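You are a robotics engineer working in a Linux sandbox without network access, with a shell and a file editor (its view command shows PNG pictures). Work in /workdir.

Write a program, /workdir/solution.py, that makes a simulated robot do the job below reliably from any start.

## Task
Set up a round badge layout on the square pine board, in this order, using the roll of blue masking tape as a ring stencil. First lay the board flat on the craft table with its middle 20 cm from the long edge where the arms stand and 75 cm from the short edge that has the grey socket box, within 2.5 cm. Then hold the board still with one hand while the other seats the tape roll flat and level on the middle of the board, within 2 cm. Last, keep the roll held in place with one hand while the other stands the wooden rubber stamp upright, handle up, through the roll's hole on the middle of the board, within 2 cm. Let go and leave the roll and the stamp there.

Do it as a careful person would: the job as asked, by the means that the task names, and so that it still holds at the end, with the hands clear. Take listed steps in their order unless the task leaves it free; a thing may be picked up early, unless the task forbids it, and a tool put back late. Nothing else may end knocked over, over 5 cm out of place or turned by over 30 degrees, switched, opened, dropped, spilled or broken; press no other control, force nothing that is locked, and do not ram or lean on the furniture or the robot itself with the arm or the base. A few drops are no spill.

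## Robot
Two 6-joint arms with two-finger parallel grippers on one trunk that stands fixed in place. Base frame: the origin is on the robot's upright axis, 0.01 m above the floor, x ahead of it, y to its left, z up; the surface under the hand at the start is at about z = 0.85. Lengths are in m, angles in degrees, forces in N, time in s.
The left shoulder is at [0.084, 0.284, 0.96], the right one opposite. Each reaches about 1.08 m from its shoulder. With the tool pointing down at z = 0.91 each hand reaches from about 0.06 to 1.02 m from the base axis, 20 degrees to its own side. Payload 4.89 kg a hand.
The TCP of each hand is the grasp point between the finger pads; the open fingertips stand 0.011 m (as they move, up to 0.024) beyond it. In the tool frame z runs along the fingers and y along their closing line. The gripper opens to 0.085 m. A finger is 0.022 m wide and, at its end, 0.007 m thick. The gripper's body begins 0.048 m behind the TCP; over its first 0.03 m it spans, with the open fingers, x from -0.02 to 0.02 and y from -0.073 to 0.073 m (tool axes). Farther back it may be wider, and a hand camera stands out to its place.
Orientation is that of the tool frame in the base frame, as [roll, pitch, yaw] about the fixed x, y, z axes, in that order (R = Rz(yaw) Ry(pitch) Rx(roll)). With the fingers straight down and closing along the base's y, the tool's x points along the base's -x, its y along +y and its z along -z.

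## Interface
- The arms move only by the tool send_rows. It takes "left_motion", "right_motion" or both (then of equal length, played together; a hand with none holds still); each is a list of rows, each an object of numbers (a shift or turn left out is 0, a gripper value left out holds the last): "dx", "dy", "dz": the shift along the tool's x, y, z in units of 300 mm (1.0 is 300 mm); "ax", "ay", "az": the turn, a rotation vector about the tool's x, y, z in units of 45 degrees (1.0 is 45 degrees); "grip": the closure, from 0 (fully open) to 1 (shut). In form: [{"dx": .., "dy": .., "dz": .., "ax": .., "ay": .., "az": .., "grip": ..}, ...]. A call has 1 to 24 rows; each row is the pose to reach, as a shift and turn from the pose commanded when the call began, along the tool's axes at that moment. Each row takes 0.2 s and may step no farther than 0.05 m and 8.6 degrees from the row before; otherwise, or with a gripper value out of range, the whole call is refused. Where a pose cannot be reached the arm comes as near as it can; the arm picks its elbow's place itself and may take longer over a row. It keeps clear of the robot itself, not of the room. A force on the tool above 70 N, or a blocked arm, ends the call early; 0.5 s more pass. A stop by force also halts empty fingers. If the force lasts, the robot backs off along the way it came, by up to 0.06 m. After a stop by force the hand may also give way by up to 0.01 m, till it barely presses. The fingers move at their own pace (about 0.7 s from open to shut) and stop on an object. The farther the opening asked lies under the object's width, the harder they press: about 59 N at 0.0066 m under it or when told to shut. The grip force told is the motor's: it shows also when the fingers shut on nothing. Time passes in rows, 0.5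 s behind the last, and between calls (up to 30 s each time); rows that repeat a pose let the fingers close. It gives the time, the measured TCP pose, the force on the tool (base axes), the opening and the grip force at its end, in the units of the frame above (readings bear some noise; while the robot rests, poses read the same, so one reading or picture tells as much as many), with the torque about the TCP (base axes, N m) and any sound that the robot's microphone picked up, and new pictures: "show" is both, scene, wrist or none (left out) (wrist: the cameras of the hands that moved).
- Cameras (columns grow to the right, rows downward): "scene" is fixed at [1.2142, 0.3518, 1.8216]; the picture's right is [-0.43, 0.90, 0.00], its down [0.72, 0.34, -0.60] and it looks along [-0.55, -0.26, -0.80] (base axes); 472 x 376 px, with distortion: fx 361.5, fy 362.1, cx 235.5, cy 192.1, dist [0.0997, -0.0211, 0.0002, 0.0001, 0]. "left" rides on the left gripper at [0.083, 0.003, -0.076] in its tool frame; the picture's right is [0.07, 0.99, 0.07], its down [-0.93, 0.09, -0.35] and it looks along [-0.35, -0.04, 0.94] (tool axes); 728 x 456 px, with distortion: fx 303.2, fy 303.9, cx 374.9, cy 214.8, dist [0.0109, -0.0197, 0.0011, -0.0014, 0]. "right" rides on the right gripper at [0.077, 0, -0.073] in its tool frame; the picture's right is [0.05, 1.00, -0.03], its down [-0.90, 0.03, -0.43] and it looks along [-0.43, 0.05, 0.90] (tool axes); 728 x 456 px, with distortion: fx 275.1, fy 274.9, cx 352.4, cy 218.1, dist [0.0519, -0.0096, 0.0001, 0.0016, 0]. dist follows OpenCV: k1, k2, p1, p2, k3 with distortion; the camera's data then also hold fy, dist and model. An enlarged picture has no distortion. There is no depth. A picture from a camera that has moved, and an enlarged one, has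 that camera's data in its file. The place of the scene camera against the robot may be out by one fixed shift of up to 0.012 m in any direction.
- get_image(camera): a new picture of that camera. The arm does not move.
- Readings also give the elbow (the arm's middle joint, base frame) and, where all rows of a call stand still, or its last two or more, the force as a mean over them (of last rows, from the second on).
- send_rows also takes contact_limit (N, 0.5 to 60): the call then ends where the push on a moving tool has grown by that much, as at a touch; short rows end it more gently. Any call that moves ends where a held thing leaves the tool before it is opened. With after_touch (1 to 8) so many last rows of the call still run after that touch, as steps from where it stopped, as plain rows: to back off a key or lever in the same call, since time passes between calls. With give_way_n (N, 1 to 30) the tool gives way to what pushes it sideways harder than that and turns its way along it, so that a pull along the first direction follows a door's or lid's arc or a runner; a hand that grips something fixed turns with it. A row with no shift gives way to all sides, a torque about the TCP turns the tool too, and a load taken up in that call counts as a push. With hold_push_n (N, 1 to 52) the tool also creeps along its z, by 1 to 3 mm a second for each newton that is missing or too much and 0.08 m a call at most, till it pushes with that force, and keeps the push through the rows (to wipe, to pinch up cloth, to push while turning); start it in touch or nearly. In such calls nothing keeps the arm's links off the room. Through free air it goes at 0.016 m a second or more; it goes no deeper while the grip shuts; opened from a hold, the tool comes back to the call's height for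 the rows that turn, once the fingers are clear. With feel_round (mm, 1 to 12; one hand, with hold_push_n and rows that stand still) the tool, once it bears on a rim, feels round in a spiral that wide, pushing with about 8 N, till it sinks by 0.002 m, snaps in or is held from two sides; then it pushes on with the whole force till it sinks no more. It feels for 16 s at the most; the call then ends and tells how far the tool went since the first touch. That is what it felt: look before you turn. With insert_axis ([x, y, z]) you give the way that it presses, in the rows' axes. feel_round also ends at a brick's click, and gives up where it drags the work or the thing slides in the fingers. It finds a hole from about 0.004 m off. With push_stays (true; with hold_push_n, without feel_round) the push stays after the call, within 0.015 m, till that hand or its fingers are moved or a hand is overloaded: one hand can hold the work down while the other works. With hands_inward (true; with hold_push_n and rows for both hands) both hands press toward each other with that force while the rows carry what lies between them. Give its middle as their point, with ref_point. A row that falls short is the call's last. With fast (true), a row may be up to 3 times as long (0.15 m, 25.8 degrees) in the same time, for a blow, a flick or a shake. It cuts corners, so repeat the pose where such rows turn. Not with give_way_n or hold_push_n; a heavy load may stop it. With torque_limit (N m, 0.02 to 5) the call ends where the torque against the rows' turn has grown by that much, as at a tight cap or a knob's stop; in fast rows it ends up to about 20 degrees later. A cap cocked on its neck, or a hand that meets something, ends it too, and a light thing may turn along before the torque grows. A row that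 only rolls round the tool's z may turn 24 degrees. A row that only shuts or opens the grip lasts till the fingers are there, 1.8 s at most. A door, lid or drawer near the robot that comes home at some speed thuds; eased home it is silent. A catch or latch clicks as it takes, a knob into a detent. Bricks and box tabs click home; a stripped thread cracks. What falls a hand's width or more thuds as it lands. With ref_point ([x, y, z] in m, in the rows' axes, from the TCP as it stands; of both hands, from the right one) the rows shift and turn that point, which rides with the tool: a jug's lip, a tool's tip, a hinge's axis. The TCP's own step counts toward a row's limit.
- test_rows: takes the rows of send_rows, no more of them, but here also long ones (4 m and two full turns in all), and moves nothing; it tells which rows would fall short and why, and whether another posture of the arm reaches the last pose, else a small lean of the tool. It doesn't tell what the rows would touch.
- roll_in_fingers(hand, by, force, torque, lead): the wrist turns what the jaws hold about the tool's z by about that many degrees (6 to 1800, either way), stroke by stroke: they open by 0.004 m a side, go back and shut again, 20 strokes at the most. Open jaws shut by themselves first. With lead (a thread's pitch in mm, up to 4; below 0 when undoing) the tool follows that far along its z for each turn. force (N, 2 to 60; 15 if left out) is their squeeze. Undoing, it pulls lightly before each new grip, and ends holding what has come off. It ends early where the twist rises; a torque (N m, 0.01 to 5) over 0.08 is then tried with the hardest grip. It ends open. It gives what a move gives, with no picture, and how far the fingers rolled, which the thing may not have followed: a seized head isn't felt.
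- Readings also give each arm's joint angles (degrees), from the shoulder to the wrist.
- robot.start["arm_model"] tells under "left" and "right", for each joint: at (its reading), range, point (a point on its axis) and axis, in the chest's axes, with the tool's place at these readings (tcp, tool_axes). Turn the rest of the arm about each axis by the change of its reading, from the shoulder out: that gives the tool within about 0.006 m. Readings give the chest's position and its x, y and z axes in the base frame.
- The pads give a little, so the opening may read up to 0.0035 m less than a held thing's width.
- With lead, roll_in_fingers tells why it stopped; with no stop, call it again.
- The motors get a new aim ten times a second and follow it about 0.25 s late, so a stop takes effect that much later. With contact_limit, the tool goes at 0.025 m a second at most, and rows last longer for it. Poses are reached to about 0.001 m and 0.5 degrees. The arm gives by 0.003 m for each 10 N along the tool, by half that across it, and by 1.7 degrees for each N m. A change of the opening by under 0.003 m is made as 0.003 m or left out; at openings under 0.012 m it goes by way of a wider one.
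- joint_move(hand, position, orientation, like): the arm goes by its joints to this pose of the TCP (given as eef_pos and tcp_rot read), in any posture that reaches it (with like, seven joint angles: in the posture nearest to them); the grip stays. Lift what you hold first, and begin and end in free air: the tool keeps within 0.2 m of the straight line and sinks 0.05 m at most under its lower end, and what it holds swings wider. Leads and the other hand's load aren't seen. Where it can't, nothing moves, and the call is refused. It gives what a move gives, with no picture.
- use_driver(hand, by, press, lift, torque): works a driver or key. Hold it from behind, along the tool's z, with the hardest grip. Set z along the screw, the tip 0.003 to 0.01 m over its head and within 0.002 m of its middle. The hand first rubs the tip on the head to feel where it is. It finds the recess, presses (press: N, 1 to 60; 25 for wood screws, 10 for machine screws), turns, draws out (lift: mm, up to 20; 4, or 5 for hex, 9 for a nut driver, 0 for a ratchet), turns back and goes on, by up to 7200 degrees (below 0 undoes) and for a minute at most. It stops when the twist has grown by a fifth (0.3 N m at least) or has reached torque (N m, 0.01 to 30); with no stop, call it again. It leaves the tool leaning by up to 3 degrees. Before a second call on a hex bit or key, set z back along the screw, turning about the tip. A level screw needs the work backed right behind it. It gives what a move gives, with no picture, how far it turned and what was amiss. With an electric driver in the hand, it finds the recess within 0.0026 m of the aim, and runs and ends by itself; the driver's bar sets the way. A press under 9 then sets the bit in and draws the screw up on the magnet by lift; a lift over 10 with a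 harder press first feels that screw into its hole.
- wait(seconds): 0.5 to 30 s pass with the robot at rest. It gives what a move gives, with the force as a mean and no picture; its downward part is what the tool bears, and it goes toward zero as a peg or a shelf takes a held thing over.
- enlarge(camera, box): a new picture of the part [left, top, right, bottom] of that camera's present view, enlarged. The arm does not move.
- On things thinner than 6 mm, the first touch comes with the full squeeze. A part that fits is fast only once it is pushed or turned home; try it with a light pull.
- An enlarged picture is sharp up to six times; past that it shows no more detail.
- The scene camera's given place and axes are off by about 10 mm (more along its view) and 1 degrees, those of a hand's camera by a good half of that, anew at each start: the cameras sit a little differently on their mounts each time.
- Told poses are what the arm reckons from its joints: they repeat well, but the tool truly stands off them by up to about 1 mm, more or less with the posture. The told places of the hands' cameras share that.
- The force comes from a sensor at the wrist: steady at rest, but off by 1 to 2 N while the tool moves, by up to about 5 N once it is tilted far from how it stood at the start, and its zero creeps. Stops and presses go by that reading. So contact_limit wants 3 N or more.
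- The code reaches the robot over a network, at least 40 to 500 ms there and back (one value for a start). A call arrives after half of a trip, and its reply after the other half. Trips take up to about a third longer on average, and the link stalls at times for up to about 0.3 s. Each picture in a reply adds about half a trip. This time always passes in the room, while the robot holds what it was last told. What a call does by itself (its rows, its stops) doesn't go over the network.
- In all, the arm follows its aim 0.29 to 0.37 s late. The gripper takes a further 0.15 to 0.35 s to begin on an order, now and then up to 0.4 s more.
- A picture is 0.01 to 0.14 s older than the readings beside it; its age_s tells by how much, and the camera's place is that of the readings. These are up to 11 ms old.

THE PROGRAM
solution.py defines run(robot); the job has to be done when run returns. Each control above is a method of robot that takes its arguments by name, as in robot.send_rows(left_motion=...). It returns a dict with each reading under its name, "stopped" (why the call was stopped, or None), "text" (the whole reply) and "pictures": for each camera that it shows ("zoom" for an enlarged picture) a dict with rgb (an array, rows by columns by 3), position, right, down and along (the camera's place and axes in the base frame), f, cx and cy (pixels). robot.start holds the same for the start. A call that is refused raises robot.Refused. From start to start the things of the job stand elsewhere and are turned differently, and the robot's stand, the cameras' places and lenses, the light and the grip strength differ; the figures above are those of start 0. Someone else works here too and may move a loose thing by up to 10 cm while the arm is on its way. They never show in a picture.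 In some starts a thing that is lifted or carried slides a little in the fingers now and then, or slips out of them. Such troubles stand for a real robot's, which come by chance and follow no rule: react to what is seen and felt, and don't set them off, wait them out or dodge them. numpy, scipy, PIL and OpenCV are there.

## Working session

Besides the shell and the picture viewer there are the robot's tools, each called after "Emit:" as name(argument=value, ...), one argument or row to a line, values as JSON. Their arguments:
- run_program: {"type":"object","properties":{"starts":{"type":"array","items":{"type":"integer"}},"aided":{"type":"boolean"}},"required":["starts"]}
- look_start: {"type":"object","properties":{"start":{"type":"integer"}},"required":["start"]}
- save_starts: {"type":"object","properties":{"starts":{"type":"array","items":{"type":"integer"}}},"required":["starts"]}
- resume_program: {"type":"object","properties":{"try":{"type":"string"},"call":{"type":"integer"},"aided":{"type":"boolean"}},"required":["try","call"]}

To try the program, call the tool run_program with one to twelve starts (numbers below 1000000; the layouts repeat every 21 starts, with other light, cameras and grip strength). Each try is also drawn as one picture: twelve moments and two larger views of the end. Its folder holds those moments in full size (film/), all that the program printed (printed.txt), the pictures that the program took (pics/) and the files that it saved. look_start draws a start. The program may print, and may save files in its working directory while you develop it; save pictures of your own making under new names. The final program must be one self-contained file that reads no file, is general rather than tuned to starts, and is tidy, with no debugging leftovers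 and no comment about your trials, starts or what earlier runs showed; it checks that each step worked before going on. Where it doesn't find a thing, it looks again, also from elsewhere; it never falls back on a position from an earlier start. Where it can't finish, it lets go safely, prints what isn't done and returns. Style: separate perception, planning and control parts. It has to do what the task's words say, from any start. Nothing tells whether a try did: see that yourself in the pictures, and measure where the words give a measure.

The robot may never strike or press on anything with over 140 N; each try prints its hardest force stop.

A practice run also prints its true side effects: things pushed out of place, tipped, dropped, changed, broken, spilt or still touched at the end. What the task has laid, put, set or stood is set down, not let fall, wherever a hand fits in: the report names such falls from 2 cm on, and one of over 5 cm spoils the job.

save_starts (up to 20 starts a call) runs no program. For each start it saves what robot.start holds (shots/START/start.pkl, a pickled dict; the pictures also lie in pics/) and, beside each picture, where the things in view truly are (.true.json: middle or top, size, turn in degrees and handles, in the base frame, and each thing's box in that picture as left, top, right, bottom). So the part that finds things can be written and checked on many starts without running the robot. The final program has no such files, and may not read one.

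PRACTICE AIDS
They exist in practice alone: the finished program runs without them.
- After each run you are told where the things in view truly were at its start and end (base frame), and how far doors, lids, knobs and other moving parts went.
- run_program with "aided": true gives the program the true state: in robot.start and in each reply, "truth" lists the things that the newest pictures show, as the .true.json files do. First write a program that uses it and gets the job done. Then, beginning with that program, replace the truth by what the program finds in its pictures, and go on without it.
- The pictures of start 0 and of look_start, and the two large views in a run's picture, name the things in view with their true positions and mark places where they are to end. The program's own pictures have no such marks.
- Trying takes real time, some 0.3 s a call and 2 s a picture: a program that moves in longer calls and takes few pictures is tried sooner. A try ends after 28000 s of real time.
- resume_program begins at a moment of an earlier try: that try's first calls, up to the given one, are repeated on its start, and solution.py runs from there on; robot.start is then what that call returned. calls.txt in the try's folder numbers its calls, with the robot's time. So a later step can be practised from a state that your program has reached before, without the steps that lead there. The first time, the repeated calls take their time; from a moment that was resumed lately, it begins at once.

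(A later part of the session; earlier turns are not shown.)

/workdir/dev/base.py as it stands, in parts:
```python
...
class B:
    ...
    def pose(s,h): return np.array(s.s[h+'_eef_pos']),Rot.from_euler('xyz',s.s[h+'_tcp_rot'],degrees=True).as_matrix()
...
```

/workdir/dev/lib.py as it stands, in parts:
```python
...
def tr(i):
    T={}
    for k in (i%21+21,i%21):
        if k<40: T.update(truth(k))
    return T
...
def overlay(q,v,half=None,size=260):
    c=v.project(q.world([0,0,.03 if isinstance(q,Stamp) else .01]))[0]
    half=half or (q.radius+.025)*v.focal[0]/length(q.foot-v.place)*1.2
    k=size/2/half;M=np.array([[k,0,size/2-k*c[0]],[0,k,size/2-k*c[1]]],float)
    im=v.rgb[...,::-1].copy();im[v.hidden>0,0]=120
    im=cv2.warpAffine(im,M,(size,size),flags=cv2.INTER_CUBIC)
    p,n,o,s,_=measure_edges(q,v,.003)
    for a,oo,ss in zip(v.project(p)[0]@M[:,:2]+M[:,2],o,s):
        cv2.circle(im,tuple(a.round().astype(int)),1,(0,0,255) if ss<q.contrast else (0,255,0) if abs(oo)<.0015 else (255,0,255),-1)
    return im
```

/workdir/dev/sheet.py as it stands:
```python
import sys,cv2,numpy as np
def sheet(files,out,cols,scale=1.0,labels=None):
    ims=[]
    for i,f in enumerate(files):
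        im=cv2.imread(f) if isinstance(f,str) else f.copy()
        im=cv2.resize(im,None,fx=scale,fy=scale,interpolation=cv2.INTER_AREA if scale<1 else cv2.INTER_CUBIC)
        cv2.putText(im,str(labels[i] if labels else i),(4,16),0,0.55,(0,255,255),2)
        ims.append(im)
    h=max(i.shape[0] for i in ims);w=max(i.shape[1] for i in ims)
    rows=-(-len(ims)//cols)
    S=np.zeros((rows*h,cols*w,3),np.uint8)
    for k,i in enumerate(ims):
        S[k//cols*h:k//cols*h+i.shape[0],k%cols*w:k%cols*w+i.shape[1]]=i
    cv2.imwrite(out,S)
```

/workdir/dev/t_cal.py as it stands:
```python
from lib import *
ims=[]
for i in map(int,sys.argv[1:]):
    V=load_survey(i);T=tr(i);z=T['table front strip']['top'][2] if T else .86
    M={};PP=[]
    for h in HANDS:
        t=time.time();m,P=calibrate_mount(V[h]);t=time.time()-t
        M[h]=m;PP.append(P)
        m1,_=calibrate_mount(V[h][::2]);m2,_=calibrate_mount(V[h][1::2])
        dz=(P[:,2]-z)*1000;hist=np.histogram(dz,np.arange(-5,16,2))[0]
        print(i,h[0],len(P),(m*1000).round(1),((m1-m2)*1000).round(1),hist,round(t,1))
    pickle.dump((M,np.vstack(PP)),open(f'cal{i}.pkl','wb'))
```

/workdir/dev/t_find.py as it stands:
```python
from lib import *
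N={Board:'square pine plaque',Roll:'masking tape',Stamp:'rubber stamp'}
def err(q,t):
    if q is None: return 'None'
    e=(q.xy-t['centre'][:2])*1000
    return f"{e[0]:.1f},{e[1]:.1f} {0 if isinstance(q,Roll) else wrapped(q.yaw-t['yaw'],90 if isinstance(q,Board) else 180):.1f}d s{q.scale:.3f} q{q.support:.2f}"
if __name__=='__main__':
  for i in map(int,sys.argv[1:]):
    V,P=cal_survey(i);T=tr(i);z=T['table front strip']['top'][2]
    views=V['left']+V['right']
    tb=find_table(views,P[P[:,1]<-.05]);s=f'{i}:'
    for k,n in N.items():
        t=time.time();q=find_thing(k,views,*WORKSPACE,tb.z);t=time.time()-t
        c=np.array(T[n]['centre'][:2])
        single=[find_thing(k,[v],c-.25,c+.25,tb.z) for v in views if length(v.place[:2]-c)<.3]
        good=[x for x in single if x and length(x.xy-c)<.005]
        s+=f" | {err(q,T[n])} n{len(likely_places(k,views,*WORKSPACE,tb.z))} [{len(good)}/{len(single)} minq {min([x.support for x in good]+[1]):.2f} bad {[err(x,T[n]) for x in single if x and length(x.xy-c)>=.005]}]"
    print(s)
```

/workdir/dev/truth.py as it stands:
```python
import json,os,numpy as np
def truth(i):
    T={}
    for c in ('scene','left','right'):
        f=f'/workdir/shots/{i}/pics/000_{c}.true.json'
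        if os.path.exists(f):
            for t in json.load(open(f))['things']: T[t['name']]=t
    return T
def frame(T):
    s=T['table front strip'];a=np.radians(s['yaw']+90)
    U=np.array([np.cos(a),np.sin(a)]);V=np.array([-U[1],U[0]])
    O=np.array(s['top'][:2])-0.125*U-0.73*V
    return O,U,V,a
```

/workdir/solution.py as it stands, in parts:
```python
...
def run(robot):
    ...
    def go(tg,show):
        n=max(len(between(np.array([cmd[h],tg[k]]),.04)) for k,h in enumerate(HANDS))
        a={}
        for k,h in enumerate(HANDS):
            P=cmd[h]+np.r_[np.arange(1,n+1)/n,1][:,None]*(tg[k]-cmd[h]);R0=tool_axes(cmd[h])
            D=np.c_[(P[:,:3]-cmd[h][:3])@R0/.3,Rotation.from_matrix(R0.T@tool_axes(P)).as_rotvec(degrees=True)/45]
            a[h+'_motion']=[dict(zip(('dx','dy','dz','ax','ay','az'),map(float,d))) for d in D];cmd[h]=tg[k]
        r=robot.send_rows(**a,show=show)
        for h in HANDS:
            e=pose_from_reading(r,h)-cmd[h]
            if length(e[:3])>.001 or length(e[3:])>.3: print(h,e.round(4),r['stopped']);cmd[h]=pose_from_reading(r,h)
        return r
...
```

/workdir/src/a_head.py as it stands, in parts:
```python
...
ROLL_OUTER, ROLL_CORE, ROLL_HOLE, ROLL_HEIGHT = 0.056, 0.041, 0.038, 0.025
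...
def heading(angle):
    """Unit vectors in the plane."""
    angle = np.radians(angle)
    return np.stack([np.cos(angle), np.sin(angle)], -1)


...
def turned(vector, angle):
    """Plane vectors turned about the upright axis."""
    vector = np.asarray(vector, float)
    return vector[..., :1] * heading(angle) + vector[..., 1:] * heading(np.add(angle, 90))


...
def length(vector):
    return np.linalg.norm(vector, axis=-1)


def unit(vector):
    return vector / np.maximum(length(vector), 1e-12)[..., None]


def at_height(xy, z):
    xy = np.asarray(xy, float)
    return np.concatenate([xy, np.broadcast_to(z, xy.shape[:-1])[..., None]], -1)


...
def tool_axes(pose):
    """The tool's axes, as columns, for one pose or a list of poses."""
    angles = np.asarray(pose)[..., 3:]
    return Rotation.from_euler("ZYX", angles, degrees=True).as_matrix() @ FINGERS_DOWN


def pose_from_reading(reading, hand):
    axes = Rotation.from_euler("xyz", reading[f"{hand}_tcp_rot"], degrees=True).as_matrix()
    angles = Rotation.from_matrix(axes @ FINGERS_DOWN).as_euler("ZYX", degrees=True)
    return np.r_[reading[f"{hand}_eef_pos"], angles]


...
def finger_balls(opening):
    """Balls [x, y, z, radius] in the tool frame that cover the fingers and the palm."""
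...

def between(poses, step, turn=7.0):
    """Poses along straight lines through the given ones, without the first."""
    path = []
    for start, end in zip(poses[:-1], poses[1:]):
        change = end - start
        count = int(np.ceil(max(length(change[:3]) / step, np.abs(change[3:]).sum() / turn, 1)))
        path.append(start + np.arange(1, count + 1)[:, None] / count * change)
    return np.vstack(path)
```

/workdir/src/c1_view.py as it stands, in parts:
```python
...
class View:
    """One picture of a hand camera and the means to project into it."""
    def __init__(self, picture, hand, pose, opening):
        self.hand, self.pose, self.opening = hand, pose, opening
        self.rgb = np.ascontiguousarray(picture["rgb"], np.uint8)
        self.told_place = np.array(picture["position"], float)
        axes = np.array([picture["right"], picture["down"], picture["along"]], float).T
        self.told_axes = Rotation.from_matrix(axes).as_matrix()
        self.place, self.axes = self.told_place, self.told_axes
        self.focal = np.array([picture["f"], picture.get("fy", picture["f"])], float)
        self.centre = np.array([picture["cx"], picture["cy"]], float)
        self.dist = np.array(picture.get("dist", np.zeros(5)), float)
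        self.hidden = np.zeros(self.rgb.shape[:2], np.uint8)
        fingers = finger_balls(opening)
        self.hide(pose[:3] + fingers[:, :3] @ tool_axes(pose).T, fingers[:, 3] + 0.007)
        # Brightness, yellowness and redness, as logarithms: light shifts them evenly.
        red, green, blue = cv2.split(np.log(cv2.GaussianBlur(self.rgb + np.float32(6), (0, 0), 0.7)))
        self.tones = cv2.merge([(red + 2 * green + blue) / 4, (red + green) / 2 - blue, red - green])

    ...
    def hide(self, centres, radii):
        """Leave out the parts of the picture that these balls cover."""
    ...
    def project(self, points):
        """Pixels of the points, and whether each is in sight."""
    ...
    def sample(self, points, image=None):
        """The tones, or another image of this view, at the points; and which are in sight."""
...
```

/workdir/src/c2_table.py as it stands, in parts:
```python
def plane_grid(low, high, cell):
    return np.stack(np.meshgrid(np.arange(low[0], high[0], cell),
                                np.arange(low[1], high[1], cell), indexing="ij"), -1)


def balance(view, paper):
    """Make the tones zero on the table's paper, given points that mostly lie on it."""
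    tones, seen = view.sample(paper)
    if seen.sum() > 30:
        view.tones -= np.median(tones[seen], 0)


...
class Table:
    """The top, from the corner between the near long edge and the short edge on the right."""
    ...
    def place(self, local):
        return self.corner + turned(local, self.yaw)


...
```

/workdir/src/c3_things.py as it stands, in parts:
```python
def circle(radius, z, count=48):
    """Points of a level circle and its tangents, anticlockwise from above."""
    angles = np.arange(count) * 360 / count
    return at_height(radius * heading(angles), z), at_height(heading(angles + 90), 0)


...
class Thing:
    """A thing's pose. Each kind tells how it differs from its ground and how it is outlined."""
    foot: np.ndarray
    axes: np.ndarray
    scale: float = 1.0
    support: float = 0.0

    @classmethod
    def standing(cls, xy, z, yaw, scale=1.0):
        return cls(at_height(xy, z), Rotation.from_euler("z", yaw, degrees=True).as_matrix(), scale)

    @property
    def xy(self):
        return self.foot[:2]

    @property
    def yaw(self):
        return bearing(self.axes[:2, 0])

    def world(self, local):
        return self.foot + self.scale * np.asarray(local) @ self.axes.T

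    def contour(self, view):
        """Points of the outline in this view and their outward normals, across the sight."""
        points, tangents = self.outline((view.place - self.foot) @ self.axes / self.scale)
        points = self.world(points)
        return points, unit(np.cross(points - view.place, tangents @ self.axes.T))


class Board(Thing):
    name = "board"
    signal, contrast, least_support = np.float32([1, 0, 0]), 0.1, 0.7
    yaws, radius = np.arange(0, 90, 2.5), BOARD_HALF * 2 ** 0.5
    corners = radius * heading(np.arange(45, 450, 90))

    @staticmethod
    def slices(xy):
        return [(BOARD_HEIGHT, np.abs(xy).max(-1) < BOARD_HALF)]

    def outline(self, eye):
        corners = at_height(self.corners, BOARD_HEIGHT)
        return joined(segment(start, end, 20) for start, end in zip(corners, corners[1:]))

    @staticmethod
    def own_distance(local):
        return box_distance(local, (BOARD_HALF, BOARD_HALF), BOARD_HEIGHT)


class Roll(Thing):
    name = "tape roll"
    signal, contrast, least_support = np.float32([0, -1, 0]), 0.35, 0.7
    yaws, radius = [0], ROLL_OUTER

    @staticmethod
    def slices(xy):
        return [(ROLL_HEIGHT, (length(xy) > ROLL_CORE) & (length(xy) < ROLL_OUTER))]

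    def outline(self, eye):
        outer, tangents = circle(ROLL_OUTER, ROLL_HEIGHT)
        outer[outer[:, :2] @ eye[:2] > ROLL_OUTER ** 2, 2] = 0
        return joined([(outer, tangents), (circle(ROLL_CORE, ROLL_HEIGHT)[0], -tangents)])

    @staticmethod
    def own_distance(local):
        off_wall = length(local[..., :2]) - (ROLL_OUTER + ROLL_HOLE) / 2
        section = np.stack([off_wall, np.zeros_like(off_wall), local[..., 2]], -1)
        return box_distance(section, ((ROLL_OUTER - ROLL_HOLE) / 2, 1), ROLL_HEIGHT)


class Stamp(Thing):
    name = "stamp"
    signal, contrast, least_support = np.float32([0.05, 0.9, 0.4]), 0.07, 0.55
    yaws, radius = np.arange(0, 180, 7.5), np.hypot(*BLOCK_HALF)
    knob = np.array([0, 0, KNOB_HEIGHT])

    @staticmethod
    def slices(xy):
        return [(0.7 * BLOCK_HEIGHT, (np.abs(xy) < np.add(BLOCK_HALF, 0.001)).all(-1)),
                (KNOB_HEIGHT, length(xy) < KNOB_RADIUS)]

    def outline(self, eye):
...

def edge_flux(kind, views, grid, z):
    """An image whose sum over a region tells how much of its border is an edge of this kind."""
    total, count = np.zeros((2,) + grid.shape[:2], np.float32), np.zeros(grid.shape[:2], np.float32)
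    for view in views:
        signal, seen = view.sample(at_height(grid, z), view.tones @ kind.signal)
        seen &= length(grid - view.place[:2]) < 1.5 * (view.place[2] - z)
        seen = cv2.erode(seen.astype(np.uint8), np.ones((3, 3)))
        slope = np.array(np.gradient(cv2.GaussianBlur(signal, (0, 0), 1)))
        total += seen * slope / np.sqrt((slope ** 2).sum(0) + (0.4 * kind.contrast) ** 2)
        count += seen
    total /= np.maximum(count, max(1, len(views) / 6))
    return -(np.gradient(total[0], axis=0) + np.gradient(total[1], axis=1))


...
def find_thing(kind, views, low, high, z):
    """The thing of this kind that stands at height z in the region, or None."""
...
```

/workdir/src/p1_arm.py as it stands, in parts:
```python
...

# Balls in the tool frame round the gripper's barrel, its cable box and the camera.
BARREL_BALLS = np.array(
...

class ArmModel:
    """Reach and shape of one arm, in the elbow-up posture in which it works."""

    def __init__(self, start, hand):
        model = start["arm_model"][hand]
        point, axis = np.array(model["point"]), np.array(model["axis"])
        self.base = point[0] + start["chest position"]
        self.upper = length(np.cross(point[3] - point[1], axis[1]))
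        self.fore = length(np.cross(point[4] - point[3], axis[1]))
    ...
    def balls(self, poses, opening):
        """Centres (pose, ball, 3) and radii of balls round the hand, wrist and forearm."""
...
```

Emit:
save_starts(
  starts=[80,81,82,83,84,85,86,87,88,89,90,91,92,93,94,95,96,97,98,99],
)

```text
shots/80: start.pkl, pics/000_scene.true.json, pics/000_right.true.json, pics/000_left.true.json
shots/81: start.pkl, pics/000_scene.true.json, pics/000_right.true.json, pics/000_left.true.json
shots/82: start.pkl, pics/000_scene.true.json, pics/000_right.true.json, pics/000_left.true.json
shots/83: start.pkl, pics/000_scene.true.json, pics/000_right.true.json, pics/000_left.true.json
shots/84: start.pkl, pics/000_scene.true.json, pics/000_right.true.json, pics/000_left.true.json
shots/85: start.pkl, pics/000_scene.true.json, pics/000_right.true.json, pics/000_left.true.json
shots/86: start.pkl, pics/000_scene.true.json, pics/000_right.true.json, pics/000_left.true.json
shots/87: start.pkl, pics/000_scene.true.json, pics/000_right.true.json, pics/000_left.true.json
shots/88: start.pkl, pics/000_scene.true.json, pics/000_right.true.json, pics/000_left.true.json
shots/89: start.pkl, pics/000_scene.true.json, pics/000_right.true.json, pics/000_left.true.json
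shots/90: start.pkl, pics/000_scene.true.json, pics/000_right.true.json, pics/000_left.true.json
shots/91: start.pkl, pics/000_scene.true.json, pics/000_right.true.json, pics/000_left.true.json
shots/92: start.pkl, pics/000_scene.true.json, pics/000_right.true.json, pics/000_left.true.json
shots/93: start.pkl, pics/000_scene.true.json, pics/000_right.true.json, pics/000_left.true.json
shots/94: start.pkl, pics/000_scene.true.json, pics/000_right.true.json, pics/000_left.true.json
shots/95: start.pkl, pics/000_scene.true.json, pics/000_right.true.json, pics/000_left.true.json
shots/96: start.pkl, pics/000_scene.true.json, pics/000_right.true.json, pics/000_left.true.json
shots/97: start.pkl, pics/000_scene.true.json, pics/000_right.true.json, pics/000_left.true.json
shots/98: start.pkl, pics/000_scene.true.json, pics/000_right.true.json, pics/000_left.true.json
shots/99: start.pkl, pics/000_scene.true.json, pics/000_right.true.json, pics/000_left.true.json
```

```bash
cd /workdir/dev; sed -i 's/for k in (i%21+21,i%21):/for k in range(i%21+84,-1,-21):/; s/if k<40: T.update/if k<100: T.update/' lib.py; cat >> lib.py <<'E'
def start_view(i,h):
    d=pickle.load(open(f'/workdir/shots/{i}/start.pkl','rb'));T=tr(i)
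    v=View(d['pictures'][h],h,pose_from_reading(d,h),.085);O,U,W,a=frame(T);tb=Table(O,np.degrees(a),T['table front strip']['top'][2])
    balance(v,at_height(tb.place(plane_grid((.02,.02),(.3,1.4),.01)),tb.z));return v,tb,T
E
python3 - <<'E'
from lib import *
rows=[];B=[];ims={}
Stamp.least_support=Board.least_support=Roll.least_support=0.01
for i in range(100):
    if 'table front strip' not in tr(i): continue
    v,tb,T=start_view(i,'right');c=np.array(T['rubber stamp']['centre'][:2])
    q0=Stamp.standing(c,tb.z,T['rubber stamp']['yaw'])
    if v.project(at_height(c+.04*heading(np.arange(0,360,30)),tb.z+.04))[1].all():
        q=find_thing(Stamp,[v],c-.2,c+.2,tb.z)
        ok=q is not None and length(q.xy-c)<.025
        if not ok: q=q0
        k=v.sample(q.world(at_height(plane_grid((-.008,-.008),(.009,.009),.002),.063)))[0].mean((0,1))
        b=v.sample(q.world([[x,y,.02] for x in(-.025,-.02,.02,.025) for y in(-.008,0,.008)]))[0].mean(0)
        rows.append([i,ok,q.support,*k,*b]);ims[i]=overlay(q,v)
    v,tb,T=start_view(i,'left');c=np.array(T['square pine plaque']['centre'][:2])
    s,ok=v.sample(at_height(plane_grid(c-.05,c+.05,.002),tb.z+.012));s2,ok2=v.sample(at_height(c+.16*heading(np.arange(-90,90,5)),tb.z))
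    if ok.sum()>100 and ok2.any(): B.append([i,*(s[ok].mean(0)-np.median(s2[ok2],0))])
rows=np.array(rows);rows=rows[np.argsort(rows[:,4]+rows[:,7])];np.set_printoptions(precision=2)
print(len(rows),rows[:9],rows[rows[:,1]==0],np.median(rows,0),sep='\n');B=np.array(B);print(B[np.argsort(B[:,1])][:5],np.median(B,0))
L=[int(i) for i in rows[:7,0]];sheet([ims[i] for i in L],'../view/a.png',7,1,L)
E
```

```text
44
[[55.    0.    0.   -0.01  0.05  0.04  0.03  0.04  0.03]
 [88.    0.    0.   -0.1   0.1   0.16 -0.11  0.06  0.11]
 [42.    1.    0.47 -0.05  0.16  0.01  0.09  0.01 -0.02]
 [71.    1.    0.5  -0.07  0.13  0.04 -0.02  0.07  0.02]
 [54.    1.    0.69  0.26  0.12  0.15  0.21  0.09  0.13]
 [79.    1.    0.72 -0.08  0.15  0.16  0.03  0.06  0.11]
 [58.    1.    0.55  0.02  0.18  0.15  0.05  0.05  0.09]
 [45.    1.    0.6  -0.12  0.17  0.12  0.    0.07  0.08]
 [ 8.    1.    0.66 -0.05  0.13  0.09  0.05  0.12  0.08]]
[[55.    0.    0.   -0.01  0.05  0.04  0.03  0.04  0.03]
 [88.    0.    0.   -0.1   0.1   0.16 -0.11  0.06  0.11]
 [39.    0.    0.   -0.3   0.16  0.07 -0.15  0.14  0.05]]
[51.5   1.    0.61 -0.03  0.22  0.09 -0.04  0.19  0.08]
[[39.   -0.04  0.08 -0.01]
 [43.   -0.03  0.09 -0.06]
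 [37.   -0.03  0.13  0.  ]
 [28.   -0.03  0.05  0.  ]
 [53.   -0.01  0.14 -0.03]] [48.    0.18  0.09  0.02]
```

View /workdir/view/a.png

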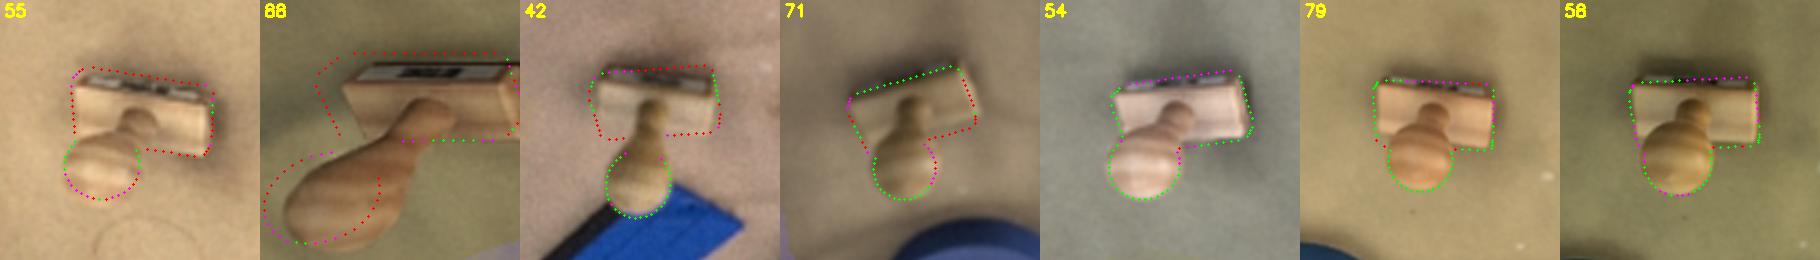

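```bash
cd /workdir; sed -i "s/print(h,e.round(4),r\['stopped'\]);//" solution.py
python3 - <<'E'
s=open('src/c1_view.py').read()
s=s.replace("""        fingers = finger_balls(opening)
        self.hide(pose[:3] + fingers[:, :3] @ tool_axes(pose).T, fingers[:, 3] + 0.007)
""","""        balls = np.vstack([finger_balls(opening), BARREL_RIM])
        self.hide(pose[:3] + balls[:, :3] @ tool_axes(pose).T, balls[:, 3] + 0.007)
""")
open('src/c1_view.py','w').write(s)
s=open('src/p1_arm.py').read()
a=s.index('# Balls in the tool frame round');b=s.index('class ArmModel')
barrel=s[a:b].rstrip()+"\nBARREL_RIM = np.array([[*(0.028 * heading(angle)), -0.078, 0.01] for angle in range(-75, 76, 30)])\n\n\n"
open('src/p1_arm.py','w').write(s[:a]+s[b:])
s=open('src/a_head.py').read()
s=s.replace("def between(",barrel+"def between(")
open('src/a_head.py','w').write(s)

s=open('src/c3_things.py').read()
s=s.replace('''    signal, contrast, least_support = np.float32([1, 0, 0]), 0.1, 0.7
''','').replace('''    signal, contrast, least_support = np.float32([0, -1, 0]), 0.35, 0.7
''','''    edge_weights = np.float32([0, 6, 0])
''').replace('''    signal, contrast, least_support = np.float32([0.05, 0.9, 0.4]), 0.07, 0.55
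''','')
s=s.replace('''    support: float = 0.0

''','''    support: float = 0.0

    # A step in the tones counts as an edge where its weighted length is over 1.
    edge_weights = np.float32([16, 25, 30])

    @staticmethod
    def coloured(tones):
        return (tones[..., 1] > -0.08) & (tones[..., 0] > -0.9) & (np.abs(tones[..., 2]) < 0.35)

''')
s=s.replace('''    yaws, radius = [0], ROLL_OUTER
''','''    yaws, radius = [0], ROLL_OUTER

    @staticmethod
    def coloured(tones):
        return tones[..., 1] < -0.4
''')
a=s.index('def edge_flux')
s=s[:a]+'''def edge_directions(image, cell=None):
    """Per pixel the direction of its edge as a doubled angle, with the edge's squared step."""
    down, across = (np.atleast_3d(slope) for slope in np.gradient(image, axis=(0, 1)))
    return np.stack([down * down - across * across, 2 * down * across]).sum(-1)


def plane_evidence(kind, views, grid, z):
    """On a level plane: the views' mean edge directions, and how often it has the kind's colour."""
    edges = np.zeros((2,) + grid.shape[:2], np.float32)
    colour, count = np.zeros((2,) + grid.shape[:2], np.float32)
    for view in views:
        tones, seen = view.sample(at_height(grid, z))
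        seen &= length(grid - view.place[:2]) < 1.2 * (view.place[2] - z)
        seen = cv2.erode(seen.astype(np.uint8), np.ones((3, 3)))
        found = edge_directions(cv2.GaussianBlur(tones, (0, 0), 0.8) * kind.edge_weights)
        edges += seen * found / (np.hypot(*found) + 0.12)
        colour += seen * kind.coloured(tones)
        count += seen
    return edges / np.maximum(count, max(1, len(views) / 6)), (colour + 0.01) / (count + 0.01)


def likely_places(kind, views, low, high, z, cell=0.002):
    """The few poses in a region at which the pictures show most of the thing's outline."""
    grid = plane_grid(low, high, cell)
    reach = cell * np.ceil(kind.radius / cell + 3)
    patch = plane_grid((-reach, -reach), (reach + cell / 2,) * 2, cell)
    evidence = [plane_evidence(kind, views, grid, z + height) for height, _ in kind.slices(patch)]
    scores = np.ones((len(kind.yaws),) + grid.shape[:2], np.float32)

    def matched(image, kernel):
        return cv2.filter2D(image, -1, kernel, borderType=cv2.BORDER_CONSTANT)

    for score, yaw in zip(scores, kind.yaws):
        for (edges, colour), (_, shape) in zip(evidence, kind.slices(turned(patch, -yaw))):
            shape = cv2.GaussianBlur(shape.astype(np.float32), (0, 0), 1)
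            border = edge_directions(shape)
            outlined = sum(map(matched, edges, border)) / np.hypot(*border).sum()
            score *= np.maximum(outlined, 0) * (matched(colour, shape) / shape.sum()) ** 2
    best = scores.max(0)
    peaks = np.argwhere((best == ndimage.maximum_filter(best, 11)) & (best > 0.5 * best.max()))
    peaks = sorted(map(tuple, peaks), key=lambda peak: -best[peak])[:4]
    return [kind.standing(grid[peak], z, kind.yaws[scores.argmax(0)[peak]]) for peak in peaks]


def measure_edges(thing, view, reach):
    """For the outline's points in sight: the offset of the best edge nearby and its step."""
    points, normals = thing.contour(view)
    pixel = length(thing.foot - view.place) / view.focal[0]
    blur = max(reach / 6, 0.7 * pixel)
    offsets = np.arange(-reach - 2 * blur, reach + 2.25 * blur, blur / 2)
    along = unit(np.cross(normals, points - view.place))
    strip = (points[:, None, None] + offsets[:, None, None] * normals[:, None, None]
             + np.arange(-3, 4)[:, None] * blur * along[:, None, None])
    tones, seen = view.sample(strip)
    seen = seen.all((1, 2))
    tones = tones[seen] * thing.edge_weights * 2.5 * np.hypot(1, 1.3 * pixel / blur)
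    slope = 2 * ndimage.gaussian_filter1d(tones.mean(2), 2, axis=1, order=1, mode="nearest")
    drift = ndimage.gaussian_filter1d(tones[:, :, -1] - tones[:, :, 0], 2, axis=1) / 6
    step = length(slope) - 1.5 * length(drift)
    peak = (step * np.exp(-0.5 * (offsets / reach) ** 2))[:, 4:-4].argmax(1) + 4
    before, top, after = (step[np.arange(len(peak)), peak + shift] for shift in (-1, 0, 1))
    fine = np.clip((after - before) / np.maximum(4 * top - 2 * before - 2 * after, 1e-9), -1, 1)
    return points[seen], normals[seen], offsets[peak] + fine * blur / 2, top


def share_in_sight(thing, view):
    points, normals = thing.contour(view)
    return view.project(points + 0.004 * normals)[1].mean()


def fit_outline(thing, view):
    """Shift, turn and scale the thing on its ground till its outline lies on the edges."""
    for reach in (0.006, 0.005, 0.004, 0.004):
        points, normals, offsets, steps = measure_edges(thing, view, reach)
        if len(points) < 15:
            return replace(thing, support=0.0)
        arms = points - thing.foot
        slopes = np.c_[normals[:, :2], np.cross(arms, normals)[:, 2], (arms * normals).sum(1)]
        trust = np.clip(steps - 0.3, 0, 1)
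        stiffness = np.diag([0.01, 0.01, 1e-5, 0.005])
        pull = stiffness @ [0, 0, 0, 1 - thing.scale]
        change = np.zeros(4)
        for spread in np.geomspace(reach, 0.0008, 6):
            weighted = slopes.T * trust / (1 + ((offsets - slopes @ change) / spread) ** 2)
            change = np.linalg.solve(weighted @ slopes + stiffness, weighted @ offsets + pull)
        on_edge = (np.abs(offsets - slopes @ change) < 0.002) & (steps > 0.6)
        thing = replace(thing, foot=thing.foot + [*change[:2], 0], scale=thing.scale * (1 + change[3]),
                        axes=Rotation.from_rotvec([0, 0, change[2]]).as_matrix() @ thing.axes,
                        support=on_edge.mean())
    return thing if abs(thing.scale - 1) < 0.12 else replace(thing, support=0.0)


def find_thing(kind, views, low, high, z):
    """The thing of this kind that stands at height z in the region, or None."""
    for guess in likely_places(kind, views, low, high, z):
        clear = [view for view in views if share_in_sight(guess, view) > kind.least_in_sight]
        clear.sort(key=lambda view: length(view.place[:2] - guess.xy))
        fits = sorted((fit_outline(guess, view) for view in clear[:3]), key=lambda fit: fit.support)
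        if fits and fits[len(fits) // 2].support > LEAST_SUPPORT:
            return fits[-1]
    return None


'''
s=s.replace("def edge_directions(image, cell=None)","def edge_directions(image)")
s=s.replace("    edge_weights = np.float32([16, 25, 30])\n","    edge_weights = np.float32([16, 25, 30])\n    least_in_sight = 0.78\n").replace("    edge_weights = np.float32([0, 6, 0])\n","    edge_weights = np.float32([0, 6, 0])\n    least_in_sight = 0.45\n")
s=s.replace("def circle(","LEAST_SUPPORT = 0.6\n\n\ndef circle(")
open('src/c3_things.py','w').write(s)
s=open('dev/lib.py').read()
s=s.replace("p,n,o,s,_=","p,n,o,s=").replace("ss<q.contrast","ss<.6").replace("abs(oo)<.0015","abs(oo)<.002")
open('dev/lib.py','w').write(s)
E
```

```text
(no output)
```

Emit:
run_program(
  starts=[55,42,71,88,39,43,37,28,53,14],
)

```text
start 55: the program ran to its end; ended at 29 s after 9 calls; force stops 0; side effects: none; picture: runs/012_start55/film.png
truly, at the start (base frame, m): square pine plaque middle [0.66, 0.316, 0.867], turned -18.0 degrees; table front strip top [0.675, 0.035, 0.861], turned -92.0 degrees; masking tape middle [0.668, -0.182, 0.874], turned -88.0 degrees; rubber stamp middle [0.632, -0.331, 0.9], turned -104.0 degrees; glue stick middle [0.724, 0.496, 0.91], turned -164.0 degrees; ink bottle cap middle [0.886, 0.386, 0.985], turned 107.0 degrees; black ink bottle middle [0.886, 0.386, 0.925], turned 107.0 degrees; wide flat glue brush middle [0.88, 0.169, 0.867], turned -16.0 degrees
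truly, at the end (base frame, m): square pine plaque middle [0.66, 0.316, 0.867], turned -18.0 degrees; table front strip top [0.675, 0.035, 0.861], turned -92.0 degrees; masking tape middle [0.668, -0.182, 0.874], turned -88.0 degrees; rubber stamp middle [0.632, -0.331, 0.9], turned -104.0 degrees; ink bottle cap middle [0.886, 0.386, 0.985], turned 107.0 degrees; glue stick middle [0.724, 0.496, 0.91], turned -164.0 degrees; black ink bottle middle [0.886, 0.386, 0.925], turned 107.0 degrees; dark blue felt squeegee middle [0.88, -0.261, 0.864], turned 16.0 degrees; short speckled paper offcut middle [0.961, 0.531, 0.861], its own corners [[1.009, 0.502, 0.861], [0.931, 0.558, 0.861], [0.914, 0.558, 0.861], [1.003, 0.493, 0.861]], 100% lying open; heat tool switch middle [1.002, -0.459, 0.917], slid to 0.0 (shut 0.0, open 0.009); round paint brush middle [0.949, -0.174, 0.868], turned -18.0 degrees; wood stain tin middle [0.606, -0.558, 0.92], turned 152.0 degrees; craft heat tool middle [0.98, -0.458, 0.887], turned 178.0 degrees; sanding sponge middle [1.053, 0.476, 0.874]; steel teaspoon middle [1.076, -0.207, 0.932], turned -103.0 degrees; heat tool plug middle [0.863, -0.647, 0.933], turned 178.0 degrees
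truly, parts that move: heat tool switch slides from 0 (shut) to 9 (open) mm: 0 at the start, 0 to 0 on the way, 0 at the end

start 42: the program ran to its end; ended at 27 s after 9 calls; force stops 0; side effects: none; picture: runs/012_start42/film.png
truly, at the start (base frame, m): square pine plaque middle [0.699, 0.506, 0.856], turned -178.0 degrees; table front strip top [0.682, 0.07, 0.85], turned -85.0 degrees; masking tape middle [0.627, -0.156, 0.863], turned 164.0 degrees; rubber stamp middle [0.79, -0.175, 0.889], turned -97.0 degrees
truly, at the end (base frame, m):

start 71: the program ran to its end; ended at 31 s after 9 calls; force stops 0; side effects: none; picture: runs/012_start71/film.png
truly, at the start (base frame, m): square pine plaque middle [0.718, 0.242, 0.858], turned 108.0 degrees; table front strip top [0.697, -0.042, 0.852], turned -94.0 degrees; masking tape middle [0.797, -0.233, 0.865], turned 173.0 degrees; rubber stamp middle [0.653, -0.252, 0.891], turned -76.0 degrees; glue bottle nozzle cap middle [0.688, -0.382, 1.055], turned -16.0 degrees; big white glue bottle middle [0.688, -0.382, 0.946], turned -16.0 degrees
truly, at the end (base frame, m): 
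truly, parts that move: heat tool switch slides from 0 (shut) to 9 (open) mm: 0 at the start, 0 to 0 on the way, 0 at the end

start 88: the program ran to its end; ended at 28 s after 9 calls; force stops 0; side effects: none; picture: runs/012_start88/film.png
truly, at the start (base frame, m): square pine plaque middle [0.805, 0.446, 0.861], turned 71.0 degrees; table front strip top [0.705, 0.103, 0.855], turned -85.0 degrees; masking tape middle [0.785, -0.261, 0.867], turned -98.0 degrees; rubber stamp middle [0.676, -0.414, 0.894], turned -97.0 degrees; mug middle [0.678, -0.092, 0.906], turned -137.0 degrees; lid middle [0.613, 0.59, 0.958], turned -130.0 degrees; tea tin middle [0.613, 0.59, 0.909], turned -130.0 degrees; wood stain tin middle [0.668, 0.756, 0.914], turned -45.0 degrees
truly, at the end (base frame, m):

start 39: the program ran to its end; ended at 30 s after 9 calls; force stops 0; side effects: none; picture: runs/012_start39/film.png
truly, at the start (base frame, m): square pine plaque middle [0.721, 0.126, 0.871], turned -100.0 degrees; table front strip top [0.695, -0.078, 0.865], turned -96.0 degrees; masking tape middle [0.673, -0.31, 0.877], turned -21.0 degrees; rubber stamp middle [0.569, -0.601, 0.904], turned -94.0 degrees
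truly, at the end (base frame, m): square pine plaque middle [0.721, 0.126, 0.871], turned -100.0 degrees; table front strip top [0.695, -0.078, 0.865], turned -96.0 degrees; masking tape middle [0.673, -0.31, 0.877], turned -21.0 degrees; rubber stamp middle [0.569, -0.601, 0.904], turned -94.0 degrees; dark blue felt squeegee middle [0.868, -0.369, 0.867], turned -147.0 degrees; round paint brush middle [0.954, -0.304, 0.872], turned -22.0 degrees; paint stir stick middle [1.007, -0.24, 0.866], turned -104.0 degrees; steel teaspoon middle [1.073, -0.329, 0.936], turned -110.0 degrees; short speckled paper offcut middle [1.012, 0.398, 0.865], its own corners [[1.058, 0.367, 0.865], [0.984, 0.427, 0.865], [0.967, 0.428, 0.865], [1.051, 0.357, 0.865]], 100% lying open; white tea mug middle [1.096, -0.313, 0.924], turned -96.0 degrees; round wooden cheese box middle [1.022, 0.608, 0.899], turned -96.0 degrees
truly, parts that move: heat tool switch slides from 0 (shut) to 9 (open) mm: 0 at the start, 0 to 0 on the way, 0 at the end

start 43: the program ran to its end; ended at 31 s after 9 calls; force stops 0; side effects: none; picture: runs/012_start43/film.png
truly, at the start (base frame, m): square pine plaque middle [0.738, 0.362, 0.858], turned 164.0 degrees; table front strip top [0.747, 0.007, 0.852], turned -92.0 degrees; masking tape middle [0.751, -0.222, 0.865], turned 112.0 degrees; rubber stamp middle [0.755, -0.399, 0.891], turned -93.0 degrees
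truly, at the end (base frame, m): 
truly, parts that move: heat tool switch slides from 0 (shut) to 9 (open) mm: 0 at the start, 0 to 0 on the way, 0 at the end

start 37: the program ran to its end; ended at 27 s after 9 calls; force stops 0; side effects: none; picture: runs/012_start37/film.png
truly, at the start (base frame, m): square pine plaque middle [0.636, 0.289, 0.863], turned 4.0 degrees; table front strip top [0.672, 0.043, 0.857], turned -92.0 degrees; masking tape middle [0.771, -0.279, 0.87], turned 13.0 degrees; rubber stamp middle [0.612, -0.203, 0.896], turned -92.0 degrees; lid middle [0.913, 0.358, 0.963], turned 119.0 degrees; round paint brush middle [0.945, -0.165, 0.864], turned -18.0 degrees; tea tin middle [0.913, 0.358, 0.913], turned 119.0 degrees; dark blue felt squeegee middle [0.953, -0.253, 0.86], turned -136.0 degrees
truly, at the end (base frame, m): square pine plaque middle [0.636, 0.289, 0.863], turned 4.0 degrees; table front strip top [0.672, 0.043, 0.857], turned -92.0 degrees; masking tape middle [0.771, -0.279, 0.87], turned 13.0 degrees; rubber stamp middle [0.612, -0.203, 0.896], turned -92.0 degrees; lid middle [0.913, 0.358, 0.963], turned 119.0 degrees; tea tin middle [0.913, 0.358, 0.913], turned 119.0 degrees; dark blue felt squeegee middle [0.953, -0.253, 0.86], turned -136.0 degrees; heat tool switch middle [1.0, -0.45, 0.913], slid to 0.0 (shut 0.0, open 0.009); short speckled paper offcut middle [0.956, 0.539, 0.857], its own corners [[1.004, 0.511, 0.857], [0.926, 0.566, 0.857], [0.909, 0.566, 0.857], [0.997, 0.501, 0.857]], 100% lying open; round paint brush middle [0.945, -0.165, 0.864], turned -18.0 degrees; craft heat tool middle [0.977, -0.449, 0.883], turned 178.0 degrees; steel teaspoon middle [1.046, -0.156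, 0.928], turned -83.0 degrees; sanding sponge middle [1.048, 0.485, 0.87]; heat tool plug middle [0.861, -0.638, 0.929], turned 178.0 degrees; white tea mug middle [1.059, -0.131, 0.916], turned -69.0 degrees
truly, parts that move: heat tool switch slides from 0 (shut) to 9 (open) mm: 0 at the start, 0 to 0 on the way, 0 at the end

start 28: the program ran to its end; ended at 28 s after 9 calls; force stops 0; side effects: none; picture: runs/012_start28/film.png
truly, at the start (base frame, m): square pine plaque middle [0.733, 0.268, 0.874], turned 89.0 degrees; table front strip top [0.725, -0.044, 0.868], turned -93.0 degrees; masking tape middle [0.802, -0.504, 0.881], turned -94.0 degrees; rubber stamp middle [0.711, -0.543, 0.907], turned -97.0 degrees; mug middle [0.677, -0.282, 0.919], turned -113.0 degrees; dark blue felt squeegee middle [0.936, -0.328, 0.871], turned -156.0 degrees
truly, at the end (base frame, m): square pine plaque middle [0.733, 0.268, 0.874], turned 89.0 degrees; table front strip top [0.725, -0.044, 0.868], turned -93.0 degrees; masking tape middle [0.802, -0.504, 0.881], turned -94.0 degrees; rubber stamp middle [0.711, -0.543, 0.907], turned -97.0 degrees; mug middle [0.677, -0.282, 0.919], turned -113.0 degrees; dark blue felt squeegee middle [0.936, -0.328, 0.871], turned -156.0 degrees; round paint brush middle [0.997, -0.254, 0.876], turned -18.0 degrees; short speckled paper offcut middle [1.013, 0.451, 0.868], its own corners [[1.06, 0.422, 0.868], [0.983, 0.478, 0.868], [0.966, 0.478, 0.868], [1.054, 0.412, 0.868]], 100% lying open; steel teaspoon middle [1.123, -0.298, 0.94], turned -75.0 degrees
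truly, parts that move: heat tool switch slides from 0 (shut) to 9 (open) mm: 0 at the start, 0 to 0 on the way, 0 at the end

start 53: the program ran to its end; ended at 26 s after 9 calls; force stops 0; side effects: none; picture: runs/012_start53/film.png
truly, at the start (base frame, m): square pine plaque middle [0.737, 0.461, 0.867], turned 74.0 degrees; table front strip top [0.693, 0.051, 0.861], turned -87.0 degrees; masking tape middle [0.647, -0.177, 0.873], turned -35.0 degrees; rubber stamp middle [0.659, -0.488, 0.9], turned -80.0 degrees; glue stick middle [0.675, -0.341, 0.909], turned 170.0 degrees; ink bottle cap middle [0.831, -0.187, 0.985], turned -76.0 degrees; black ink bottle middle [0.831, -0.187, 0.925], turned -76.0 degrees; dark blue felt squeegee middle [0.975, -0.226, 0.863], turned -67.0 degrees; round paint brush middle [0.984, -0.133, 0.868], turned -13.0 degrees
truly, at the end (base frame, m): square pine plaque middle [0.737, 0.461, 0.867], turned 74.0 degrees; table front strip top [0.693, 0.051, 0.861], turned -87.0 degrees; masking tape middle [0.647, -0.177, 0.873], turned -35.0 degrees; rubber stamp middle [0.659, -0.488, 0.9], turned -80.0 degrees; ink bottle cap middle [0.831, -0.187, 0.985], turned -76.0 degrees; glue stick middle [0.675, -0.341, 0.909], turned 170.0 degrees; black ink bottle middle [0.831, -0.187, 0.925], turned -76.0 degrees; short speckled paper offcut middle [0.934, 0.57, 0.861], its own corners [[0.983, 0.546, 0.861], [0.901, 0.595, 0.861], [0.884, 0.593, 0.861], [0.978, 0.536, 0.861]], 100% lying open; dark blue felt squeegee middle [0.975, -0.226, 0.863], turned -67.0 degrees; lid middle [0.665, 0.789, 0.968], turned 115.0 degrees; heat tool switch middle [1.063, -0.412, 0.917], slid to 0.0 (shut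 0.0, open 0.009); sanding sponge middle [1.029, 0.524, 0.873]; round paint brush middle [0.984, -0.133, 0.868], turned -13.0 degrees; craft heat tool middle [1.041, -0.413, 0.887], turned -177.0 degrees; heat tool plug middle [0.941, -0.611, 0.933], turned -177.0 degrees; thin paper offcut middle [1.049, 0.568, 0.861], its own corners [[1.067, 0.532, 0.861], [1.105, 0.555, 0.861], [1.025, 0.588, 0.861], [0.965, 0.561, 0.861]], 100% lying open
truly, parts that move: heat tool switch slides from 0 (shut) to 9 (open) mm: 0 at the start, 0 to 0 on the way, 0 at the end

start 14: the program ran to its end; ended at 31 s after 9 calls; force stops 0; side effects: none; picture: runs/012_start14/film.png
truly, at the start (base frame, m): square pine plaque middle [0.717, 0.204, 0.866], turned -141.0 degrees; table front strip top [0.747, 0.08, 0.86], turned -83.0 degrees; masking tape middle [0.736, -0.226, 0.872], turned 14.0 degrees; rubber stamp middle [0.863, -0.441, 0.899], turned -79.0 degrees; glue bottle nozzle cap middle [0.906, -0.137, 1.062], turned -80.0 degrees; glue stick middle [0.884, -0.296, 0.908], turned 47.0 degrees; big white glue bottle middle [0.906, -0.137, 0.954], turned -80.0 degrees; stain bottle nozzle cap middle [0.649, 0.455, 1.036], turned -80.0 degrees; brown stain squeeze bottle middle [0.645, 0.454, 0.94], turned -80.0 degrees
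truly, at the end (base frame, m): square pine plaque middle [0.717, 0.204, 0.866], turned -141.0 degrees; table front strip top [0.747, 0.08, 0.86], turned -83.0 degrees; masking tape middle [0.736, -0.226, 0.872], turned 14.0 degrees; rubber stamp middle [0.863, -0.441, 0.899], turned -79.0 degrees; stain bottle nozzle cap middle [0.649, 0.455, 1.036], turned -80.0 degrees; glue bottle nozzle cap middle [0.906, -0.137, 1.062], turned -80.0 degrees; brown stain squeeze bottle middle [0.645, 0.454, 0.94], turned -80.0 degrees; glue stick middle [0.884, -0.296, 0.908], turned 47.0 degrees; big white glue bottle middle [0.906, -0.137, 0.954], turned -80.0 degrees; short speckled paper offcut middle [0.95, 0.616, 0.86], its own corners [[1.001, 0.595, 0.86], [0.916, 0.638, 0.86], [0.898, 0.634, 0.86], [0.996, 0.585, 0.86]], 100% lying open; wide flat glue brush middle [0.933, 0.244, 0.866], turned 59.0 degrees; sanding sponge middle [1.048, 0.577, 0.872]
truly, parts that move: heat tool switch slides from 0 (shut) to 9 (open) mm: 0 at the start, 0 to 0 on the way, 0 at the end
```

```bash
cd /workdir/dev; (python3 t_cal.py 55 42 71 88 39 43 37 28 53 14 >/dev/null; python3 t_find.py 55 42 71 88 39 43 37 28 53 14 > o1 )& python3 t_find.py 1 3 6 7 8 9 >o2; wait; cat o1 o2
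```

```text
55: | 0.2,1.3 -0.5d s0.999 q1.00 n1 [4/7 minq 1.00 bad []] | -1.0,-2.2 0.0d s0.992 q1.00 n1 [7/7 minq 1.00 bad []] | -0.6,-0.1 -2.0d s0.971 q0.79 n1 [3/6 minq 0.69 bad ['3.8,-4.1 3.3d s0.941 q0.73']]
42: | -0.2,-0.6 0.0d s0.992 q1.00 n3 [4/5 minq 0.99 bad []] | 0.2,-1.3 0.0d s0.999 q1.00 n1 [7/7 minq 1.00 bad []] | -1.5,1.3 1.6d s0.980 q0.72 n1 [4/7 minq 0.64 bad []]
71: | -0.5,0.2 -0.2d s0.994 q1.00 n1 [3/8 minq 0.92 bad ['-32.0,-10.6 -2.5d s1.003 q0.65', '26.4,9.3 -0.8d s1.000 q0.65']] | 1.0,-0.1 0.0d s0.995 q1.00 n1 [6/6 minq 0.90 bad []] | 0.7,-0.6 0.7d s0.979 q0.76 n1 [4/6 minq 0.66 bad []]
88: | -0.7,1.2 0.2d s0.997 q1.00 n2 [4/5 minq 1.00 bad ['89.4,-30.1 -1.4d s1.000 q0.65']] | -0.3,0.1 0.0d s1.000 q1.00 n1 [6/6 minq 1.00 bad []] | -0.7,1.4 -0.3d s0.970 q0.94 n1 [2/6 minq 0.77 bad ['2.7,4.6 -4.3d s0.947 q0.62']]
39: | 0.1,-0.5 0.4d s0.990 q1.00 n3 [4/7 minq 0.89 bad ['-8.8,2.2 0.2d s0.995 q0.97']] | 0.4,1.1 0.0d s1.001 q1.00 n1 [4/5 minq 1.00 bad []] | 0.6,1.1 1.0d s1.003 q0.87 n1 [2/3 minq 0.74 bad ['0.2,-5.1 -0.2d s0.946 q0.86']]
43: | -0.9,1.6 -0.5d s0.993 q1.00 n2 [3/5 minq 0.99 bad []] | -0.1,-0.2 0.0d s0.996 q1.00 n1 [7/7 minq 1.00 bad []] | 0.8,-1.2 -2.1d s0.981 q0.94 n1 [3/5 minq 0.74 bad []]
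37: | -1.0,0.5 0.0d s0.995 q0.99 n4 [4/7 minq 0.97 bad []] | 0.9,-0.2 0.0d s1.000 q1.00 n1 [7/7 minq 1.00 bad []] | 2.9,0.7 -0.4d s0.973 q0.77 n1 [6/7 minq 0.69 bad []]
28: | -0.9,1.5 -0.5d s0.991 q0.99 n3 [1/7 minq 0.99 bad ['-9.2,1.0 -0.2d s0.992 q0.89', '-10.4,-0.2 -0.2d s0.994 q0.90']] | -0.2,-0.2 0.0d s0.996 q1.00 n1 [6/7 minq 0.92 bad []] | 1.3,3.3 0.1d s0.976 q0.75 n1 [2/6 minq 0.60 bad ['5.4,-0.3 -1.2d s0.947 q0.72']]
53: | 1.5,1.1 0.2d s0.993 q1.00 n3 [4/5 minq 0.97 bad []] | 0.1,0.4 0.0d s1.002 q1.00 n1 [7/7 minq 1.00 bad []] | 0.2,0.9 5.8d s1.003 q0.75 n1 [2/6 minq 0.66 bad ['2.8,-6.8 2.9d s0.937 q0.68']]
14: | -1.6,-0.2 -0.3d s0.995 q1.00 n2 [4/7 minq 0.98 bad []] | -0.2,-1.8 0.0d s1.004 q1.00 n1 [7/7 minq 0.94 bad []] | 0.9,2.0 -0.7d s0.964 q0.89 n1 [2/4 minq 0.69 bad []]
1: | -0.5,0.6 -0.4d s0.997 q1.00 n3 [3/5 minq 0.99 bad []] | -1.0,-0.7 0.0d s1.000 q1.00 n1 [6/6 minq 1.00 bad []] | 1.3,-0.4 4.9d s0.958 q0.77 n1 [4/5 minq 0.67 bad []]
3: | 0.5,1.3 0.4d s0.990 q1.00 n4 [5/8 minq 0.99 bad []] | -0.0,0.5 0.0d s0.996 q1.00 n1 [6/6 minq 1.00 bad []] | -0.6,1.1 -1.9d s0.981 q0.76 n1 [2/5 minq 0.75 bad []]
6: | -3.3,-0.6 0.3d s0.983 q1.00 n4 [4/8 minq 1.00 bad []] | 1.9,0.4 0.0d s0.995 q1.00 n1 [5/5 minq 1.00 bad []] | 0.7,-1.4 13.2d s0.984 q0.72 n1 [3/4 minq 0.60 bad []]
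7: | -0.5,-0.6 -0.3d s0.993 q1.00 n2 [2/8 minq 1.00 bad []] | 0.2,-0.1 0.0d s1.002 q1.00 n1 [5/7 minq 0.95 bad []] | 0.9,3.9 0.4d s0.989 q0.89 n1 [3/6 minq 0.70 bad []]
8: | -0.4,1.7 -0.2d s0.994 q1.00 n1 [5/8 minq 0.94 bad []] | -1.3,0.9 0.0d s1.001 q1.00 n1 [7/7 minq 1.00 bad []] | -0.4,0.7 0.6d s0.964 q0.93 n1 [5/6 minq 0.67 bad []]
9: | 0.9,-0.5 0.4d s0.988 q0.99 n4 [2/4 minq 0.93 bad []] | -0.7,-0.1 0.0d s1.001 q1.00 n1 [5/6 minq 1.00 bad []] | 1.3,-2.5 0.9d s0.972 q0.84 n1 [1/8 minq 0.83 bad []]
```

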